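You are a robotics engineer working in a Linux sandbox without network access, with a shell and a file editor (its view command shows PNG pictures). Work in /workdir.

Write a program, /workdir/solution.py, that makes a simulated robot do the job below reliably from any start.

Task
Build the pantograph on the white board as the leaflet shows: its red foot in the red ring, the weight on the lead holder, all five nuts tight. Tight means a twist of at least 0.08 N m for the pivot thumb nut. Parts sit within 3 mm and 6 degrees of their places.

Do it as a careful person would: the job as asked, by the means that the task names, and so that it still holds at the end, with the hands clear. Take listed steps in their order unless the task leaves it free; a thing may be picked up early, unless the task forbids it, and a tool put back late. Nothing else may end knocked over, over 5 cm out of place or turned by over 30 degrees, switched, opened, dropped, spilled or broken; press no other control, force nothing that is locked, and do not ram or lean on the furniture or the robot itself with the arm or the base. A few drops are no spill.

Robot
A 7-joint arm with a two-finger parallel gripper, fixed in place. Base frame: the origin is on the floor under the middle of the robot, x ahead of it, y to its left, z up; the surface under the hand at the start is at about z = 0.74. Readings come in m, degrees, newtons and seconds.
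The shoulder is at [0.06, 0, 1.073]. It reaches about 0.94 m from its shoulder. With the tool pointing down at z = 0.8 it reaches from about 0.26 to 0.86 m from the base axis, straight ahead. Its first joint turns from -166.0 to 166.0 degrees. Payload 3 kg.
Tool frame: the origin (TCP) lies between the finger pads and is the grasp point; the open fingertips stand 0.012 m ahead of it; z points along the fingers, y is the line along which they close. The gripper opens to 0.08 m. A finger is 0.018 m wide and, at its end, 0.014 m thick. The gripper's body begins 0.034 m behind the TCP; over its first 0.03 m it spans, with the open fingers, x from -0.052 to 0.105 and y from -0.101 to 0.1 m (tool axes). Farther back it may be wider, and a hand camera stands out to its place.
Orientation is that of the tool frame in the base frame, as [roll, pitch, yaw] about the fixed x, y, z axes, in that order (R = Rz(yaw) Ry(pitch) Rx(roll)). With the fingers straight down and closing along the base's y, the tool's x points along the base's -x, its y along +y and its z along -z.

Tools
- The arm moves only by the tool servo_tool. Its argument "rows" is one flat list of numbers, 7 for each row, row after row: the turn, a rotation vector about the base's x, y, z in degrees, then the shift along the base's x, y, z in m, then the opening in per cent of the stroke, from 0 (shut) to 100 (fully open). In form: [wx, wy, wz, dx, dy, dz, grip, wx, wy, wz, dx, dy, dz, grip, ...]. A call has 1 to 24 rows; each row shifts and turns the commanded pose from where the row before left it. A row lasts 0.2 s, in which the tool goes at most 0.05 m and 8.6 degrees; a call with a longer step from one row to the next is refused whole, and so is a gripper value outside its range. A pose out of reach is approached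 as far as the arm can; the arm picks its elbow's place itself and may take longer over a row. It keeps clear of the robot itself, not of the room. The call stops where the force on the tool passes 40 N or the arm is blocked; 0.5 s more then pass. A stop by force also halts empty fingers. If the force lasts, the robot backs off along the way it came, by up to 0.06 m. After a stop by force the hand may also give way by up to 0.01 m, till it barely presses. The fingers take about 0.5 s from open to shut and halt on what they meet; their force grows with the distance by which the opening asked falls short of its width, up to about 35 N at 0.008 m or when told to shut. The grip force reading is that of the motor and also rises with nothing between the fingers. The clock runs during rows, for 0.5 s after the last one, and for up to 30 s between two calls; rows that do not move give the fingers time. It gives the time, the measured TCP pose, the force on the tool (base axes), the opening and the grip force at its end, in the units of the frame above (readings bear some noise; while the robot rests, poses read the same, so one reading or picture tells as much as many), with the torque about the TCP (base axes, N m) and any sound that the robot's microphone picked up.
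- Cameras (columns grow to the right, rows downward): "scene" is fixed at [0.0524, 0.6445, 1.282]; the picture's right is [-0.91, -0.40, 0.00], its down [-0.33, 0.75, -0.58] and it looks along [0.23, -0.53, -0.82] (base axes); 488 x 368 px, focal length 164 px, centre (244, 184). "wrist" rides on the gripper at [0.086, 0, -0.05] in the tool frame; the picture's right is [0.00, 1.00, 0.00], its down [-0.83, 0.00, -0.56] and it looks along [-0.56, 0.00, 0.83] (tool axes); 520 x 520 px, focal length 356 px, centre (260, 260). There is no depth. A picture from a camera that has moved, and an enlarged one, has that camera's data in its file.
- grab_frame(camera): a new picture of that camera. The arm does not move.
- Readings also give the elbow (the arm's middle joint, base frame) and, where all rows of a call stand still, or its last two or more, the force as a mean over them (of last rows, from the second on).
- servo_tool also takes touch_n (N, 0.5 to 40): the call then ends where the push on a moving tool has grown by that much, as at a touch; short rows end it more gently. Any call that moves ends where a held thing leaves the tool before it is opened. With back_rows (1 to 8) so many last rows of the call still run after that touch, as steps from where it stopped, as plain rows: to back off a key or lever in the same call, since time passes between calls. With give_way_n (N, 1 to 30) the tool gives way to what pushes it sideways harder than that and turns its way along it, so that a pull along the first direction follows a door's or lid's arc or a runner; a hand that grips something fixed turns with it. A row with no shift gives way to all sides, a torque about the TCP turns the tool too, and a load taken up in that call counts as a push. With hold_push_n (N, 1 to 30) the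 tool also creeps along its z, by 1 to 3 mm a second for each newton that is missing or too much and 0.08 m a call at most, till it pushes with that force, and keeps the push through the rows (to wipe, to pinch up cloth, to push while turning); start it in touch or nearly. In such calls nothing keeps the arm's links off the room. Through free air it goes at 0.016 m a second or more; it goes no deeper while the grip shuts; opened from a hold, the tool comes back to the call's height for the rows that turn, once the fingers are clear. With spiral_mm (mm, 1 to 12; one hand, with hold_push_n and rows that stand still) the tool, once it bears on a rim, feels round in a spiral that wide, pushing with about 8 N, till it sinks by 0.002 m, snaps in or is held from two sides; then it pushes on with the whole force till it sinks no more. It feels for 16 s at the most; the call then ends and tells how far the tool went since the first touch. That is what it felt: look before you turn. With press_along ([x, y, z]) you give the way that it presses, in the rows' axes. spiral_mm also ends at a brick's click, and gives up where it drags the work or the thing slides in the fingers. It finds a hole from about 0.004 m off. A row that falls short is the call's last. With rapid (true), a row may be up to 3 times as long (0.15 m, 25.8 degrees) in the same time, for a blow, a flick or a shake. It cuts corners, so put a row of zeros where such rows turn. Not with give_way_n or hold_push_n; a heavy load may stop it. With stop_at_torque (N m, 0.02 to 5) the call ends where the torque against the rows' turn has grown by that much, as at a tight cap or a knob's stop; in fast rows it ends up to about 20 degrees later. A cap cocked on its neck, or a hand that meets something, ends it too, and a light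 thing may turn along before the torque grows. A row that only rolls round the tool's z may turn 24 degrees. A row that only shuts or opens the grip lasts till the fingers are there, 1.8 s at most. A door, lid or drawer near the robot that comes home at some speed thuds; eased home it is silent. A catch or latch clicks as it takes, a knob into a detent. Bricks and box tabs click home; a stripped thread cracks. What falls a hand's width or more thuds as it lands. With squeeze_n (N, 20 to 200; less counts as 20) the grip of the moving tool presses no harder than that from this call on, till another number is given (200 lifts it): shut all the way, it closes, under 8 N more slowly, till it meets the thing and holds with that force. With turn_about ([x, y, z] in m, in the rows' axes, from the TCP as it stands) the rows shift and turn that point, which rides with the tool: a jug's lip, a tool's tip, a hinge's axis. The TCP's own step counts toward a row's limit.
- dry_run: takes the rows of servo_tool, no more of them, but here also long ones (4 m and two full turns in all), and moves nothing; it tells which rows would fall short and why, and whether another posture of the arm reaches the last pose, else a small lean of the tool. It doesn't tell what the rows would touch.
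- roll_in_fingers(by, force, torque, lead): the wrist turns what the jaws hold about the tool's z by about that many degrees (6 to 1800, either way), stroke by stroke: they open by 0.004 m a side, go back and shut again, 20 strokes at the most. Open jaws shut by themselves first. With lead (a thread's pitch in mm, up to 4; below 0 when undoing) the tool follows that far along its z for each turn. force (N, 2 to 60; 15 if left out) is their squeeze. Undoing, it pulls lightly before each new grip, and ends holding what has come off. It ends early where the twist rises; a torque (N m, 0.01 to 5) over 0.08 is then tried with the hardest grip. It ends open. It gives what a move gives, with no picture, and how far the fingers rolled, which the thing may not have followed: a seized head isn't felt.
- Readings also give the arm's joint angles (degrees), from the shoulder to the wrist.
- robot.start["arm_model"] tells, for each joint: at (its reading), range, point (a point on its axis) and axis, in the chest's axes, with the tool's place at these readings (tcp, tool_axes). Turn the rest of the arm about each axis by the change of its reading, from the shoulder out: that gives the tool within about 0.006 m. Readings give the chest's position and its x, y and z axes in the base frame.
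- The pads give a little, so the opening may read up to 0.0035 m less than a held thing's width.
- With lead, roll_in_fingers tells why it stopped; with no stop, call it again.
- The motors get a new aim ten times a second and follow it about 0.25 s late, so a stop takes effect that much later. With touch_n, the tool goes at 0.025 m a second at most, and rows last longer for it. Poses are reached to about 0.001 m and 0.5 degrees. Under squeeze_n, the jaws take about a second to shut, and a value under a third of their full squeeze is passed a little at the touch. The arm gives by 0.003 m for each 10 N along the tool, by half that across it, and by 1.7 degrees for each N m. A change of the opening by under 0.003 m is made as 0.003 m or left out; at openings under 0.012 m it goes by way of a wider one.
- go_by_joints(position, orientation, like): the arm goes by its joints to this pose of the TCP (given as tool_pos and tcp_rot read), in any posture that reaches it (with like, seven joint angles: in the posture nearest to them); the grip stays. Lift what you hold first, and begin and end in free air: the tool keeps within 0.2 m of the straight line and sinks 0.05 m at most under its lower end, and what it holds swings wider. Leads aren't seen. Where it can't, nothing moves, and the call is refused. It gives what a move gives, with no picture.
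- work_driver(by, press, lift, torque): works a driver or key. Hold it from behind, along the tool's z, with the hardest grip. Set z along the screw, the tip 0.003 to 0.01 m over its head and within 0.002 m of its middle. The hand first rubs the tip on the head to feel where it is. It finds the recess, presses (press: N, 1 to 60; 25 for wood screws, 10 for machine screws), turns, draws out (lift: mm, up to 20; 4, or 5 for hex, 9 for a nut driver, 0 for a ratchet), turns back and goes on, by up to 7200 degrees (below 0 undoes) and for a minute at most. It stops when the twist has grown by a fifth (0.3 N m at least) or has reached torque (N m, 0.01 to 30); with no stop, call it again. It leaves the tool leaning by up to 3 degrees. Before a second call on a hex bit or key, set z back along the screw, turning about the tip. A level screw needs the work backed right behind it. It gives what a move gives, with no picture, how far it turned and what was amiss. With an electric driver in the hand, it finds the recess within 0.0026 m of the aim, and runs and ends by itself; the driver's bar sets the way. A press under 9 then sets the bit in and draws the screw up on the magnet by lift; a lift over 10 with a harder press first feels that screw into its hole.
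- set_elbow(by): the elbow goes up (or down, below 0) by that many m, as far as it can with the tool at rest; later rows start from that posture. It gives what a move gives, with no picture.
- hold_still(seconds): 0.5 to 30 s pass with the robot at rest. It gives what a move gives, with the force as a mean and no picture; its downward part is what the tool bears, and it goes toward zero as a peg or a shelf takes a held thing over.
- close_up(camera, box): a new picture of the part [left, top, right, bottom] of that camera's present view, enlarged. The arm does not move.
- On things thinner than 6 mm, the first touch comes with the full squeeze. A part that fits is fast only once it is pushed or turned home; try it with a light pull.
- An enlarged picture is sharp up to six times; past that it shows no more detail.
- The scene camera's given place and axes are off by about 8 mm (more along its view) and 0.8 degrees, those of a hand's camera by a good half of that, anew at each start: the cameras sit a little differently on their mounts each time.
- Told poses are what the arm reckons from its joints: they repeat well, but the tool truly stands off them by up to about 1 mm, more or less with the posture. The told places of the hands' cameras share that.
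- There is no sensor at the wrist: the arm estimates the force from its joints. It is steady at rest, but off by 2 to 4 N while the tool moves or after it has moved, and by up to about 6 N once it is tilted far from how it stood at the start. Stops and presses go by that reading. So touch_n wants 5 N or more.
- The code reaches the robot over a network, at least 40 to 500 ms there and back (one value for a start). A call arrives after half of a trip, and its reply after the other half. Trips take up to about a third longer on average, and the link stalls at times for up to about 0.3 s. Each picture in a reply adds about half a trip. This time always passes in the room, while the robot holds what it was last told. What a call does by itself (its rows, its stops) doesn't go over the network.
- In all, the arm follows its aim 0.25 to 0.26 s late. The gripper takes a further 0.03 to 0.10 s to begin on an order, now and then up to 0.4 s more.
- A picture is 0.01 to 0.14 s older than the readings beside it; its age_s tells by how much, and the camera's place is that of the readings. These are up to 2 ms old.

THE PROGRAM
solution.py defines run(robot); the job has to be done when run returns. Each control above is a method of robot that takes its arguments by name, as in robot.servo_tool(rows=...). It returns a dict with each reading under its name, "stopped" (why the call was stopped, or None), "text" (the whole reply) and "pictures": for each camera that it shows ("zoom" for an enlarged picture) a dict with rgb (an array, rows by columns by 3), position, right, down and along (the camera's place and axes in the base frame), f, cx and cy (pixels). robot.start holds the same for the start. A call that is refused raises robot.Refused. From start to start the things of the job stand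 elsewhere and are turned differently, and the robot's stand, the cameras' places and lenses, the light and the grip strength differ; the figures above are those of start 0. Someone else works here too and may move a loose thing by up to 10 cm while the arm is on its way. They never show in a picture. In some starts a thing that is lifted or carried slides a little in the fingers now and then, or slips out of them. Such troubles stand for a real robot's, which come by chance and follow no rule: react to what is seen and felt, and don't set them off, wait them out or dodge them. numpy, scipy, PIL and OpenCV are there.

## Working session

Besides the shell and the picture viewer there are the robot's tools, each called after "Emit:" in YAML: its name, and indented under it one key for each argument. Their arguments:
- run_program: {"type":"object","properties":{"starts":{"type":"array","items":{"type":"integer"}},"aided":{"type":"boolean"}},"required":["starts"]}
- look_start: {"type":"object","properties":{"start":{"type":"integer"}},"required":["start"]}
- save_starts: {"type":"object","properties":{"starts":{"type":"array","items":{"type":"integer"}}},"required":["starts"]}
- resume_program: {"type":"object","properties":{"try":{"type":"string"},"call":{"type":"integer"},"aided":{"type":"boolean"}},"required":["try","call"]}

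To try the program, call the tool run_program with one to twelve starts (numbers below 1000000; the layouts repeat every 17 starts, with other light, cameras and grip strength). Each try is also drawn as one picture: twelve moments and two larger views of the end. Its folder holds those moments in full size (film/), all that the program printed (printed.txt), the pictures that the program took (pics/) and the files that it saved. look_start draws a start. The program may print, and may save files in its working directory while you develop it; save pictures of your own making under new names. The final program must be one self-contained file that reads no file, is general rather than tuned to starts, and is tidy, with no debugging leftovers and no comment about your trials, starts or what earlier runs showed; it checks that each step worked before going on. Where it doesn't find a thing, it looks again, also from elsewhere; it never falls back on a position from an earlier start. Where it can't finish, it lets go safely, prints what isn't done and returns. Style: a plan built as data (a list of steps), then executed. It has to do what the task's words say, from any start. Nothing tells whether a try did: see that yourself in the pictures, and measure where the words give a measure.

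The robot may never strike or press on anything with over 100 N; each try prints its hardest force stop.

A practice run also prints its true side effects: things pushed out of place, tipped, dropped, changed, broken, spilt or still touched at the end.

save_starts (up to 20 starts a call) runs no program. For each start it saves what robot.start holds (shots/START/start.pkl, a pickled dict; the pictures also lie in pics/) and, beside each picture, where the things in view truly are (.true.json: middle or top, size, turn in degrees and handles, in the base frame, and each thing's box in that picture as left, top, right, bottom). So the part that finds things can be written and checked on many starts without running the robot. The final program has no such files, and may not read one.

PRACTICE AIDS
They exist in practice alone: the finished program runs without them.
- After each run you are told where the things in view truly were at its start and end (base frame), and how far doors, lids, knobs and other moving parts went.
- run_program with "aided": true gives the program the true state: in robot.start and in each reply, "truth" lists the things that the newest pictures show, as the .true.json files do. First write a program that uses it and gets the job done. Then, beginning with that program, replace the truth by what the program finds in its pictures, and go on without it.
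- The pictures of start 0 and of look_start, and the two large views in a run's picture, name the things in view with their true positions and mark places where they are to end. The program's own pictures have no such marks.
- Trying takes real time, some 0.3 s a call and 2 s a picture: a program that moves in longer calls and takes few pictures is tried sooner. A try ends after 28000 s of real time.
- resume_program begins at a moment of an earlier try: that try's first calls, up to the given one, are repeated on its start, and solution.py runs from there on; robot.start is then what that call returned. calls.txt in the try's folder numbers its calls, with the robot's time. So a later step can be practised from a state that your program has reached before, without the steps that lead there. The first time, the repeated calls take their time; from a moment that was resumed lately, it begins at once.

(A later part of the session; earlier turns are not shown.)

```bash
cd /workdir && grep -v '^   #' runs/029_start58/trace.txt | awk '/STEP nut tight on the red/{p=1} /STEP everything/{p=0} p' | grep -v -E 'review|bias|stroke|seated nut|twist' | cut -c1-170
```

```text
STEP nut tight on the red stud
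178 inspect nut fit 0.24 at [ 11.4 -55.2  -0. ] yaw 2.07 tilt 21.8 ERR [-67.1 -69.1 -26.7] tilt 1 turn 153.0
179 inspect nut fit 0.09 at [-322.3  122.   -30.7] yaw 4.62 tilt 37.6 ERR [-29.1 143.6 -27.2] tilt 90 turn -134.0
180 inspect nut fit 0.37 at [-319.1  103.6    7.5] yaw -9.93 tilt 65.7 ERR [-25.8 133.8   8.7] tilt 90 turn -134.0
181 inspect nut fit 0.61 at [-314.3  113.8   -5. ] yaw 6.57 tilt 37.5 ERR [-25.5 141.   -1.4] tilt 90 turn -134.0
TROUBLE the hand has no room to take the nut
STEP nut tight on the red stud
182 inspect nut fit 0.21 at [-422.1   87.2   15.5] yaw -179.91 tilt 132.7 ERR [-126.   112.2   10.2] tilt 90 turn -134.0
183 inspect nut fit 0.18 at [-363.4   34.3   23.8] yaw -34.66 tilt 124.5 ERR [-73.5  54.7  19.1] tilt 90 turn -134.0
184 inspect nut fit 0.13 at [ 46.6 117.4  39.5] yaw -0.72 tilt 133.9 ERR [43.9  8.4  3.1] tilt 0 turn 5.0
stock [('weight', 0.8, -443, -214), ('washer', 0.8, -251, -212), ('washer', 1.0, -351, -214), ('weight', 1.5, 351, 115), ('weight', 0.8, 75, -113), ('weight', 0.7, 170, 1
stock [('weight', 1.1, 349, 115), ('nut', 1.0, -290, -26), ('weight', 0.8, -468, 122), ('nut', 0.7, -470, 122), ('nut', 0.5, -476, -154), ('lead holder', 0.3, -315, 110)]
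185 inspect nut fit 0.14 at [-525.2  130.8   25.4] yaw 179.44 tilt 154.1 ERR [-230.9  155.8   18.8] tilt 90 turn -134.0
186 inspect nut fit 0.07 at [-472.5 -147.6    0.3] yaw 37.87 tilt 86.1 ERR [-184.8 -118.1   -0.5] tilt 90 turn -134.0
stock [('weight', 0.8, -527, 131), ('weight', 0.8, -538, -213), ('weight', 1.6, 349, 116), ('nut', 0.6, -289, -26), ('lead holder', 0.3, -315, 110)]
187 inspect nut fit 0.16 at [-318.3  -63.9   17.7] yaw 7.30 tilt 48.2 ERR [-28.4 -34.8  20.4] tilt 90 turn -134.0
188 inspect nut fit 0.16 at [-418.8 -149.4    5.3] yaw -17.26 tilt 59.1 ERR [-123.6 -120.5    7.2] tilt 90 turn -134.0
TROUBLE no nut was found
STEP nut tight on the red stud
189 inspect nut fit 0.11 at [-444.7  -74.8   -8.7] yaw 56.88 tilt 86.3 ERR [-147.   -50.6   -9.5] tilt 90 turn -134.0
190 inspect nut fit 0.51 at [-281.8  -24.9    1. ] yaw -28.53 tilt 86.8 ERR [ 4.  -0.1  0.1] tilt 90 turn -134.0
RESTAGE nut 24.0 50 [0. 0. 0.]
191 before grasp nut fit 0.36 at [-281.7  -25.1    1.9] yaw -28.54 tilt 86.8 d [ 0.92 -0.17 -0.02] [-0.05 -0.   -0.  ] ERR [ 4.  -0.3  1. ] tilt 90 turn -134.0
TROUBLE the nut is no longer where it was
STEP nut tight on the red stud
registered [ 0.44  0.45 -0.  ]
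aside [5.   6.27 2.18 0.16]
200 before grasp long pale bar fit 0.91 at [-155.5  -75.2    8. ] yaw 48.71 tilt 0.3 d [-0.    0.3   0.03] [-0.   -0.01  0.23] ERR [ 0.8 -0.2 -0.2] yaw 0.72 tilt 0
registered [-0.19 -2.27  0.  ]
aside [0.9  1.22 2.45 0.31]
209 before grasp long dark bar fit 0.96 at [  0.9 107.2  19. ] yaw -49.05 tilt 0.1 d [-0.    0.57  0.08] [ 0.   -0.04  0.  ] ERR [ 2.3 -2.3  0.4] yaw -0.05 tilt 0
registered [-1.02  1.05  0.  ]
aside [0.61 1.29 0.63 0.28]
218 inspect nut fit 0.15 at [-337.3   16.9   -3.1] yaw 0.00 tilt 0.0 ERR [-46.4  41.3   1.6] tilt 90 turn -134.0
stock [('weight', 0.8, -527, 131), ('weight', 0.8, -538, -213), ('weight', 1.6, 349, 116), ('nut', 0.8, -289, -25), ('weight', 0.7, -409, -213), ('nut', 0.5, -89, 2), ('n
219 inspect nut fit 0.15 at [-94.3  -4.4  14.3] yaw -63.63 tilt 154.7 ERR [-17.7 -23.7 -23.4] tilt 0 turn -172.0
220 inspect nut fit 0.20 at [-58.8  34.1   0.5] yaw -0.37 tilt 12.5 ERR [ 19.6  18.2 -25.9] tilt 0 turn -172.0
221 inspect nut fit -0.01 at [-385.8 -103.7  -15.3] yaw 0.00 tilt 0.0 ERR [-94.9 -79.3 -10.6] tilt 90 turn -134.0
222 inspect nut fit 0.18 at [-415.4  -91.1    0.4] yaw -8.20 tilt 59.2 ERR [-129.5  -67.5    2.3] tilt 90 turn -134.0
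stock [('weight', 1.1, 350, 116), ('nut', 1.0, -289, -26), ('weight', 0.7, -469, 120), ('nut', 0.7, -471, 119), ('lead holder', 0.3, -315, 110)]
223 inspect nut fit 0.09 at [-525.8  126.6   -7. ] yaw -70.56 tilt 99.8 ERR [-230.   154.2   -9.3] tilt 90 turn -134.0
stock [('weight', 1.7, 351, 116), ('nut', 0.8, -291, -23), ('weight', 0.7, -443, -212), ('nut', 0.6, -309, 115), ('nut', 0.5, 380, -123), ('lead holder', 0.3, -315, 110)]
224 inspect nut fit 0.09 at [ 438.2 -147.5    5.4] yaw -150.59 tilt 105.0 ERR [ 354.9 -165.1  -28.4] tilt 0 turn 155.0
225 inspect nut fit 0.65 at [-294.9  -24.5   -0.5] yaw -4.63 tilt 80.8 ERR [ 2.  -0.  -0.8] tilt 90 turn -134.0
RESTAGE nut 24.0 27 [0. 0. 0.]
226 before grasp nut fit 0.63 at [-294.9  -24.7   -0.4] yaw -4.64 tilt 80.8 d [-0.09 -0.23 -0.02] [-0.03  0.02 -0.  ] ERR [ 2.  -0.2 -0.7] tilt 90 turn -134.0
227 in hand nut fit 0.99 at [-295.1  -25.    17.3] yaw -180.00 tilt 80.4 d [-0.26  0.06 -0.5 ] [-0.04  0.4  -0.  ] ERR [ 1.   0.1 -1. ] tilt 90 turn -134.0
228 inspect nut fit 0.81 at [-288.2  -25.   -10. ] yaw 0.00 tilt 0.0 ERR [ 0.6  0.1 -0.2] tilt 0 turn -157.0
229 before grasp nut fit 0.96 at [-287.5  -25.1  -10. ] yaw -0.00 tilt 0.1 d [ 0.73 -0.11 -0.  ] [-0.06 -0.04 -0.  ] ERR [ 1.3 -0.  -0.2] tilt 0 turn -157.0
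230 in hand nut fit 0.95 at [-287.5  -25.1    8.2] yaw 149.93 tilt 0.3 d [0.24 0.07 0.17] [-0.17  0.18  0.  ] ERR [ 0.6 -0.7 -0.1] tilt 0 turn -157.0
231 seat stud in its hole fit 0.65 at [  0.5 -73.6   0.6] yaw -0.00 tilt 0.0 d [0.49 1.4  0.57] [ 0.01 -0.   -0.  ]
232 in hand nut fit 0.90 at [  0.5 -73.2  43.4] yaw -135.01 tilt 0.4 d [-0.23  0.07  0.09] [-0.13  0.23  0.  ] ERR [0.8 0.2 0.2] tilt 0 turn -75.0
hover miss [-0.57 -0.3   8.4 ] [-0.07  0.21 -0.01]
lowered 5.5
TIGHT ERR [0.1 1.2 0.7] tilt 0 turn 73.0
STEP bars straight on their outline
registered [ 0.67  0.77 -0.  ]
aside [2.69 3.05 1.21 1.03]
258 before grasp long pale bar fit 0.94 at [-155.5  -74.8    8. ] yaw 49.29 tilt 0.3 d [-0.    0.39  0.02] [-0.   -0.    0.35] ERR [ 0.  -1.9 -0.2] yaw 0.50 tilt 0
registered [ 0.18 -0.48  0.  ]
aside [1.06 2.28 0.94 0.77]
268 before grasp short pale bar fit 0.95 at [ -1.1 -74.8   8.1] yaw 48.46 tilt 0.2 d [-0.    0.41  0.12] [-0.   -0.01  0.14] ERR [ 0.2 -1.4 -0.6] yaw -0.54 tilt 0
registered [0.19 0.7  0.  ]
aside [1.09 2.16 0.99 0.67]
278 before grasp short pale bar fit 0.97 at [ -1.  -75.1   8.1] yaw 48.64 tilt 0.2 d [0.   0.09 0.14] [-0.   -0.01  0.39] ERR [ 0.4 -0.8 -0.6] yaw -0.38 tilt 0
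registered [-0.11  1.01  0.  ]
aside [1.06 1.43 1.07 0.63]
STEP lead holder in the sleeve
288 inspect lead holder fit 0.81 at [-315.9  109.8  -10.1] yaw -0.00 tilt 0.7 ERR [ 1.   0.2 -0.3] tilt 0
289 before grasp lead holder fit 0.77 at [-316.   109.3  -10. ] yaw 0.00 tilt 0.4 d [-0.35 -0.65  0.12] [ 0.13 -0.26  0.  ] ERR [ 0.7 -0.4 -0.2] tilt 0
290 in hand lead holder fit 0.89 at [-316.3  110.1   36.5] yaw 119.70 tilt 0.4 d [0.79 0.03 0.97] [ 0.05 -0.37  0.  ] ERR [-0.2  0.9  1.2] tilt 0
FORCED DROP lead holder [ 35. -11. 130.]
TROUBLE the lead holder is not in the fingers
STEP lead holder in the sleeve
291 find seated lead holder fit 0.16 at [155.  -78.   -0.5] yaw 0.00 tilt 0.0 ERR [ 152.7 -110.7   33.3] tilt 90
292 inspect lead holder fit 0.72 at [-34.   36.9   6. ] yaw 84.90 tilt 90.1 ERR [ 3.4 -0.3 -0.4] tilt 90
RESTAGE lead holder 12.0 0 [0. 0. 0.]
293 before grasp lead holder fit 0.76 at [-34.9  36.5   3.2] yaw 84.87 tilt 90.1 d [ 2.73 -0.45 -0.82] [-0.36 -0.    0.  ] ERR [ 2.6 -0.4 -3.1] tilt 90
294 in hand lead holder fit 0.75 at [-35.2  37.6  51.6] yaw -4.35 tilt 91.6 d [ 2.43 -0.16 -1.23] [-0.14 -1.53 -0.  ] ERR [ 1.5 -0.2  0.2] tilt 90
295 inspect lead holder fit 0.76 at [419.3 -84.1  -4.7] yaw -29.84 tilt 89.8 ERR [-0.3 -1.4 -0.7] tilt 90
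296 before grasp lead holder fit 0.77 at [419.8 -84.4  -5.7] yaw -29.85 tilt 89.7 d [-0.05 -1.17  0.04] [-0.02 -0.   -0.  ] ERR [ 0.1 -1.8 -1.8] tilt 90
297 in hand lead holder fit 0.77 at [419.3 -84.8  38.5] yaw 56.68 tilt 86.8 d [ 0.84  0.02 -0.04] [-0.11  2.94  0.  ] ERR [ 0.2 -1.3 -0.5] tilt 90
298 seat sleeve fit 0.00 at [157.4 -82.2   0. ] yaw 0.00 tilt 0.0 d [ 2.4 -7.2  0. ] [0. 0. 0.]
TROUBLE the sleeve is not seen in its place
STEP lead holder in the sleeve
registered [-0.69 -0.28  0.  ]
aside [1.22 1.73 1.08 0.64]
308 before grasp short pale bar fit 0.94 at [ -0.3 -75.8   8.1] yaw 48.81 tilt 0.2 d [ 0.01 -0.81  0.12] [-0.   -0.01  0.25] ERR [ 0.1 -0.7 -0.6] yaw -0.14 tilt 0
registered [ 0.91 -0.4   0.  ]
aside [0.55 0.83 1.35 0.79]
318 find seated lead holder fit 0.12 at [154.  -79.3   4.4] yaw -0.00 tilt 0.3
319 inspect lead holder fit 0.68 at [420.2 -83.9  -3.9] yaw -30.36 tilt 90.5 ERR [ 0.8 -1.7 -0.4] tilt 90
320 before grasp lead holder fit 0.75 at [420.  -83.8  -4.7] yaw -30.64 tilt 90.5 d [-0.82 -0.43  0.09] [-0.14 -0.24 -0.  ] ERR [ 0.3 -1.5 -1.2] tilt 90
321 in hand lead holder fit 0.81 at [419.1 -83.4  41.1] yaw -103.83 tilt 90.1 d [1.51 0.05 0.01] [ 0.27  0.45 -0.  ] ERR [-0.4 -1.2 -0.1] tilt 90
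322 seat sleeve fit 0.77 at [154.2 -75.7  -0. ] yaw -0.00 tilt 0.1 d [-0.85 -0.7  -0.  ] [ 0.04 -0.06  0.  ]
323 in hand lead holder fit 0.82 at [154.8 -75.6  48.7] yaw 44.72 tilt 0.2 d [-0.01  0.01  0.1 ] [ 0.09  0.07 -0.  ] ERR [ 0.7 -0.8  1.4] tilt 0
hover miss [ 0.03  0.52 40.23] [-0.06  0.17  0.19]
lowered 3.2
324 seated lead holder fit 0.74 at [152.7 -76.2   0.9] yaw 45.00 tilt 0.1 d [-1.34  0.78  0.86] [-0.13  0.05  0.  ] ERR [ 0.7 -0.5  0.6] tilt 0
STEP weight on the lead holder
325 inspect weight fit 0.83 at [349.5 114.8 -10. ] yaw -0.00 tilt 0.0 ERR [ 0.8 -0.3 -0.2] tilt 0
326 before grasp weight fit 0.97 at [349.3 114.1 -10.1] yaw 0.00 tilt 0.1 d [-0.26 -0.77 -0.14] [ 0.03 -0.05  0.  ] ERR [ 0.6 -1.1 -0.4] tilt 0
327 in hand weight fit 0.98 at [349.  113.9  -5.7] yaw 90.00 tilt 0.1 d [ -0.42   0.06 -14.46] [-0.08 -0.07  0.  ] ERR [ 0.4 -1.3  4.1] tilt 0
TROUBLE the weight is not in the fingers
STEP weight on the lead holder
328 find seated weight fit 0.19 at [157.7 -72.6  61.2] yaw 0.00 tilt 0.0 ERR [-191.  -187.8   71. ] tilt 0
329 inspect weight fit 0.89 at [349.5 115.8 -10. ] yaw -0.00 tilt 0.0 ERR [ 0.9  0.6 -0.2] tilt 0
330 before grasp weight fit 0.96 at [349.5 114.1  -9.9] yaw -0.00 tilt 0.1 d [-0.03 -1.68  0.09] [ 0.06 -0.03 -0.  ] ERR [ 0.8 -1.1 -0.1] tilt 0
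331 in hand weight fit 0.96 at [349.3 114.3   8.4] yaw 90.00 tilt 0.1 d [-0.48  0.08 -0.06] [-0.06  0.08  0.  ] ERR [ 0.6 -0.9  0.2] tilt 0
332 seat lead holder's top fit 0.76 at [153.7 -76.3   1. ] yaw 0.00 tilt 0.1 d [-1.3  -1.36  0.96] [ 0.09  0.03 -0.  ]
333 in hand weight fit 0.96 at [153.4 -75.9  92.5] yaw 134.85 tilt 0.5 d [ 0.13 -0.03 -0.06] [-0.15 -0.11 -0.  ] ERR [ 0.7 -1.   0.3] tilt 0
hover miss [ 0.62 -0.17 25.22] [ 0.17  0.02 -0.12]
lowered 1.0
334 seated weight fit 0.92 at [154.4 -75.7  58. ] yaw 135.00 tilt 0.6 d [ 0.   -1.01  0.49] [ 0.62 -0.    0.  ] ERR [ 0.3 -0.7 -0.2] tilt 1
```

```bash
cd /workdir && wc -l dev/src/*.py && cat dev/src/a_head.py dev/src/b_arm.py
```

```text
   133 dev/src/a_head.py
   253 dev/src/b_arm.py
   221 dev/src/c_board.py
   181 dev/src/d_shapes.py
   215 dev/src/e_fit.py
   125 dev/src/f_spot.py
   307 dev/src/g_bench.py
   233 dev/src/h_plan.py
   593 dev/src/i_work.py
   117 dev/src/j_run.py
  2378 total
"""Builds the pantograph kit on its drawing board, in the order of the leaflet.

Lengths are in mm and angles in degrees. Poses are 4 x 4 matrices in the kit frame: its origin is the
middle of the white board's top, x runs from the post to the lead and y towards the leaflet.
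"""
from collections import Counter
from contextlib import suppress
from dataclasses import dataclass
from functools import cached_property, lru_cache, partial

import cv2
import numpy as np
from scipy.optimize import least_squares
from scipy.spatial import cKDTree
from scipy.spatial.transform import Rotation

# ---------------------------------------------------------------------------------------------
# The kit
# ---------------------------------------------------------------------------------------------

TRAY_Z, TABLE_Z, WALL_X = -10.0, -19.0, -590.0
BOARD_HALF, TRAY_HALF = (195.0, 131.0), (430.0, 165.0)
TABLE_IN_BASE = 740.0
PITCH = 120.0
POST, RING, LEAD = np.array([-155.0, -75.0]), np.array([0.0, -75.0]), np.array([155.0, -75.0])
APEX = RING + [0.0, np.sqrt((2 * PITCH) ** 2 - 155.0 ** 2)]
LEFT, RIGHT = (POST + APEX) / 2, (APEX + LEAD) / 2
OUTLINE_HALF = 14.0
UP = np.array([0.0, 0.0, 1.0])


class Trouble(Exception):
    """A step did not work out."""


class BadHold(Trouble):
    """The part in the fingers has to be put down and taken anew."""


class Disturbed(Trouble):
    """What was built before is no longer as it should be."""


# ---------------------------------------------------------------------------------------------
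# Geometry
# ---------------------------------------------------------------------------------------------

def unit(v):
    v = np.asarray(v, float)
    return v / (np.linalg.norm(v, axis=-1, keepdims=True) + 1e-12)


def levelled(v):
    return unit(np.multiply(v, (1, 1, 0)))


def turn(vector):
    return Rotation.from_rotvec(np.asarray(vector, float), degrees=True).as_matrix()


def turn_of(matrix):
    return Rotation.from_matrix(matrix).as_rotvec(degrees=True)


def pose(position=(0, 0, 0), rotation=None):
    out = np.eye(4)
    out[:3, 3] = position
    if rotation is not None:
        out[:3, :3] = rotation
    return out


def flat_pose(xy, z, yaw=0.0):
    return pose([xy[0], xy[1], z], turn([0, 0, yaw]))


def inverse(frame):
    return pose(-frame[:3, :3].T @ frame[:3, 3], frame[:3, :3].T)


def apply(frame, points):
    return np.asarray(points, float) @ frame[:3, :3].T + frame[:3, 3]


def shifted(frame, offset):
    return pose(frame[:3, 3] + offset, frame[:3, :3])


def raised(frame, height):
    return shifted(frame, height * UP)


def nudged(frame, change):
    """The frame shifted, and turned about its own origin."""
    return pose(frame[:3, 3] + change[:3, 3], change[:3, :3] @ frame[:3, :3])


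def gap(start, end):
    return end[:3, 3] - start[:3, 3], turn_of(end[:3, :3] @ start[:3, :3].T)


def bearing(v):
    return float(np.degrees(np.arctan2(v[1], v[0])))


def towards(angle):
    return np.array([np.cos(np.radians(angle)), np.sin(np.radians(angle)), 0.0])


def wrap(angle, low=-180.0):
    return (angle - low) % 360.0 + low


def angle_between(a, b):
    return float(np.degrees(np.arccos(np.clip(unit(a) @ unit(b), -1, 1))))


def hand_rotation(heading, lean=0.0):
    """Fingers down, camera looking towards heading; a positive lean lifts the camera's side."""
    return turn([0, 0, heading]) @ turn([0, lean, 0]) @ np.diag([-1.0, 1.0, -1.0])


def heading_of(frame):
    return bearing(frame[:3, 1]) - 90.0


def floor_at(points):
    """Height of the board, the tray or the table under these points."""
    x, y = np.abs(np.asarray(points)[..., 0]), np.abs(np.asarray(points)[..., 1])
    on_tray = np.where((x <= TRAY_HALF[0]) & (y <= TRAY_HALF[1]), TRAY_Z, TABLE_Z)
    return np.where((x <= BOARD_HALF[0]) & (y <= BOARD_HALF[1]), 0.0, on_tray)


# ---------------------------------------------------------------------------------------------
# The arm and its camera
# ---------------------------------------------------------------------------------------------

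def camera_pose(picture):
    axes = np.array([picture["right"], picture["down"], picture["along"]]).T
    return pose(1000 * np.array(picture["position"]), Rotation.from_matrix(axes).as_matrix())


def tool_pose(reply):
    rotation = Rotation.from_euler("xyz", reply["tcp_rot"], degrees=True).as_matrix()
    return pose(1000 * np.array(reply["tool_pos"]), rotation)


class View:
    """A picture, with the poses of the camera and the tool that took it."""

    def __init__(self, picture, camera, tool):
        self.rgb = np.asarray(picture["rgb"])
        self.focal = picture["f"]
        self.centre = np.array([picture["cx"], picture["cy"]]) - 0.5
        self.told = camera_pose(picture)
        self.camera, self.tool = camera, tool
        self.opening = 80.0
        self.blockers, self.fields, self.smoothed = [], {}, {}

    @cached_property
    def log(self):
        return np.log(self.rgb.astype(np.float32) + 12.0)

    def smooth(self, blur):
        blur = round(float(blur) * 2) / 2
        if blur not in self.smoothed:
            self.smoothed[blur] = cv2.GaussianBlur(colour_boost(self.log), (0, 0), blur)
        return self.smoothed[blur]

    @property
    def eye(self):
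        return self.camera[:3, 3]

    def project(self, points):
        local = (np.asarray(points, float) - self.eye) @ self.camera[:3, :3]
        return local[..., :2] / np.maximum(local[..., 2:], 1.0) * self.focal + self.centre

    def inside(self, pixels, margin=2):
        size = np.array(self.rgb.shape[1::-1])
        return ((pixels >= margin) & (pixels <= size - 1 - margin)).all(-1)

    def behind_fingers(self, points):
        """Whether a finger lies on the line of sight to each point."""
        back = inverse(self.tool)
        eye, rays = apply(back, self.eye), apply(back, points)
        rays = rays - eye + 1e-9
        half, hidden = self.opening / 2, False
        for side in (-1, 1):
            for inner, outer, wide, top, tip in FINGER_BOXES:
                a = (np.array([-wide - 1, side * (half + inner - 0.5), top]) - eye) / rays
                b = (np.array([wide + 1, side * (half + outer + 2), tip + 1]) - eye) / rays
                enter, leave = np.minimum(a, b).max(-1), np.maximum(a, b).min(-1)
                hidden = hidden | ((enter < leave) & (enter < 1))
        return hidden

    def behind_blockers(self, points):
        hidden = np.zeros(len(points), bool)
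        for shape, place in self.blockers:
            back = inverse(place)
            hidden |= shape.hides(apply(back, self.eye), apply(back, points), -0.5)
        return hidden

    def sees(self, points, margin=2):
        points = np.asarray(points, float)
        shown = np.array(self.inside(self.project(points), margin))
        shown[shown] = ~self.behind_fingers(points[shown])
        return shown


def sample(image, pixels):
    grid = np.asarray(pixels, np.float32)
    flat = grid.reshape(grid.shape[0], -1, 2)
    values = cv2.remap(image, flat[..., 0], flat[..., 1], cv2.INTER_LINEAR, borderMode=cv2.BORDER_REPLICATE)
    return values.reshape(grid.shape[:-1] + image.shape[2:])


# A finger as boxes: inner and outer face from the pad, half width, upper and lower end along the tool's z.
FINGER_BOXES = [(0.0, 14.0, 9.0, -10.0, 12.0), (5.0, 27.0, 11.0, -40.0, -6.0)]
FINGERTIP = 12.0
SHOULDER = np.array([60.0, 0.0, 1073.0])
FLANGE = np.array([0.0, 0.0, -210.0])
WRIST_RANGE = (270.0, 704.0)


class Arm:
    """Moves the tool in the kit frame and takes pictures with the hand camera."""

    def __init__(self, robot):
        self.robot = robot
        self.reply = robot.start
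        self.measured = tool_pose(robot.start)
        self.bias = np.eye(4)
        self.commanded = self.measured.copy()
        self.opening = 1000 * robot.start["gripper_width"]
        picture = robot.start["pictures"]["wrist"]
        self.mount = inverse(self.measured) @ camera_pose(picture)
        self.lens = picture
        self.correction = np.eye(4)
        self.kit = pose([0, 0, TABLE_IN_BASE - TABLE_Z])

    @property
    def tool(self):
        return inverse(self.kit) @ self.measured

    @property
    def aim(self):
        return inverse(self.kit) @ self.commanded

    @property
    def width(self):
        return 1000 * self.reply["gripper_width"]

    @property
    def camera_in_tool(self):
        return self.mount @ self.correction

    def outward(self, point):
        """The heading that points from the shoulder to this point."""
        return bearing(np.asarray(point)[:2] - apply(inverse(self.kit), SHOULDER)[:2])

    def wrist_turn(self, tool):
        """How far the hand is turned from pointing outward, within the range of the last joint."""
        return wrap(heading_of(tool) - self.outward(apply(tool, FLANGE)), -135.0)

    def reaches(self, tool, slack=0.0):
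        along, flange = tool[:3, 2], apply(tool, FLANGE) - apply(inverse(self.kit), SHOULDER)
        wrist = np.linalg.norm(flange - 88 * unit(flange - (flange @ along) * along))
        return WRIST_RANGE[0] - slack < wrist < WRIST_RANGE[1] + slack

    def call(self, control, **arguments):
        self.reply = getattr(self.robot, control)(**arguments)
        self.measured = nudged(tool_pose(self.reply), self.bias)
        trace(control, arguments, self.reply)  #DBG
        return self.reply

    def between(self, start, end, step, step_turn=8.0):
        """Poses from start to end, turning the way that the wrist's range allows."""
        wound = -self.reply["joint angles"][6]
        change = self.wrist_turn(end) - wound - wrap(self.wrist_turn(start) - wound)
        sweep = (wrap(self.outward(apply(end, FLANGE)) - self.outward(apply(start, FLANGE)))
                 + (wrap(change) if abs(wrap(change)) < 20 else change))
        rest = turn_of(turn([0, 0, -sweep]) @ end[:3, :3] @ start[:3, :3].T)
        shift = end[:3, 3] - start[:3, 3]
        count = int(max(1, np.ceil(np.linalg.norm(shift) / step),
                        np.ceil((abs(sweep) + np.linalg.norm(rest)) / step_turn)))
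        return [pose(start[:3, 3] + s * shift, turn([0, 0, s * sweep]) @ turn(s * rest) @ start[:3, :3])
                for s in np.arange(1, count + 1) / count]

    def follow(self, poses, **options):
        """Runs through the poses, a row each. Returns why the robot stopped, or None."""
        for first in range(0, len(poses), 24):
            rows, way = [], [self.commanded] + [self.kit @ target for target in poses[first:first + 24]]
            for shift, twist in map(gap, way, way[1:]):
                rows += [*twist, *shift / 1000, min(100.0, self.opening / 0.8)]
            stopped = self.call("servo_tool", rows=[float(v) for v in rows], **options)["stopped"]
            self.commanded = self.measured.copy() if stopped else way[-1]
            if stopped:
                return stopped
        self.settle(0.3)
        return None

    def settle(self, share):
        """Draws the reckoned command towards the measured pose, which scatters about the true command."""
        shift, twist = gap(self.commanded, self.measured)
        if np.linalg.norm(shift) > 4 or np.linalg.norm(twist) > 2:
            share = 1.0
        self.commanded = nudged(self.commanded, pose(share * shift, turn(share * twist)))

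    def move(self, *targets, step=40.0, **options):
        poses, start = [], self.aim
        for target in targets:
            poses += self.between(start, target, step)
            start = target
        return self.follow(poses, **options)

    def grip(self, opening, **options):
        self.opening = opening
        self.follow([self.aim], **options)

    def wind(self, to, opening, push=0.0, step=22.0, **options):
        """Sets the fingers, sinks by the push and rolls about the vertical to this turn of the wrist."""
        start, self.opening = self.aim, opening
        sweep = to - self.wrist_turn(start)
        return self.follow([start] + [nudged(start, pose(-push * UP, turn(angle * UP)))
                                      for angle in np.linspace(0, sweep, int(abs(sweep) / step) + 2)], **options)

    def unscrew(self, pitch):
        self.call("roll_in_fingers", by=-1800, force=15, torque=0.3, lead=-pitch)
        self.commanded, self.opening = self.measured.copy(), self.width

    @property
    def swivel(self):
        """How far the upper arm is rolled out of its usual posture."""
        return abs(self.reply["joint angles"][2])

    def lift_elbow(self):
        if self.swivel > 30:
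            self.call("set_elbow", by=0.2)
            self.settle(0.3)

    def untwist(self):
        """Goes by the joints to the usual posture for the tool's present pose."""
        position = self.reply["tool_pos"]
        like = [bearing(1000 * np.array(position) - SHOULDER), 20, 0, 110, 0, 60, self.reply["joint angles"][6]]
        with suppress(self.robot.Refused):
            self.call("go_by_joints", position=position, orientation=self.reply["tcp_rot"], like=like)
            self.settle(1.0)

    def foresee(self, tool):
        """A stand-in view that tells what the camera would have in sight with the tool there."""
        view = View(self.lens, tool @ self.camera_in_tool, tool)
        view.opening = self.width
        return view

    def view_of(self, picture):
        """The picture as a view. Its camera data tell the tool's pose best, so the readings are tied to them."""
        tool = camera_pose(picture) @ inverse(self.mount)
        shift, twist = gap(self.measured, tool)
        change = pose(shift, turn(twist))
        self.bias, self.commanded, self.measured = nudged(self.bias, change), nudged(self.commanded, change), tool
        told = inverse(self.kit) @ camera_pose(picture)
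        view = View(picture, told @ self.correction, told @ inverse(self.mount))
        view.opening = self.width
        return view

    def photo(self, points=None, border=0.0):
        """A picture of the whole view, or one enlarged on these points and a border round them."""
        if points is not None:
            whole, points = self.foresee(self.tool), np.atleast_2d(points)
            pixels = whole.project(points)
            grow = border * whole.focal / ((points - whole.eye) @ whole.camera[:3, 2]).clip(30)[:, None]
            size = whole.rgb.shape[0]
            low, high = (pixels - 1.2 * grow).min(0).clip(0, size), (pixels + 1.2 * grow).max(0).clip(0, size)
            side = int(max(size / 6 + 1, (high - low).max()))
            if side < 0.9 * size:
                left, top = (int(v) for v in ((low + high - side) / 2).clip(0, size - side))
                reply = self.robot.close_up(camera="wrist", box=[left, top, left + side, top + side])
                return self.view_of(reply["pictures"]["zoom"])
        return self.view_of(self.robot.grab_frame(camera="wrist")["pictures"]["wrist"])

    def looking(self, point, distance, heading, lean):
        """The tool pose whose camera has the point in mid-picture."""
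        rotation = hand_rotation(heading, lean)
        return pose(np.asarray(point) - rotation @ apply(self.camera_in_tool, (0, 0, distance)), rotation)
```

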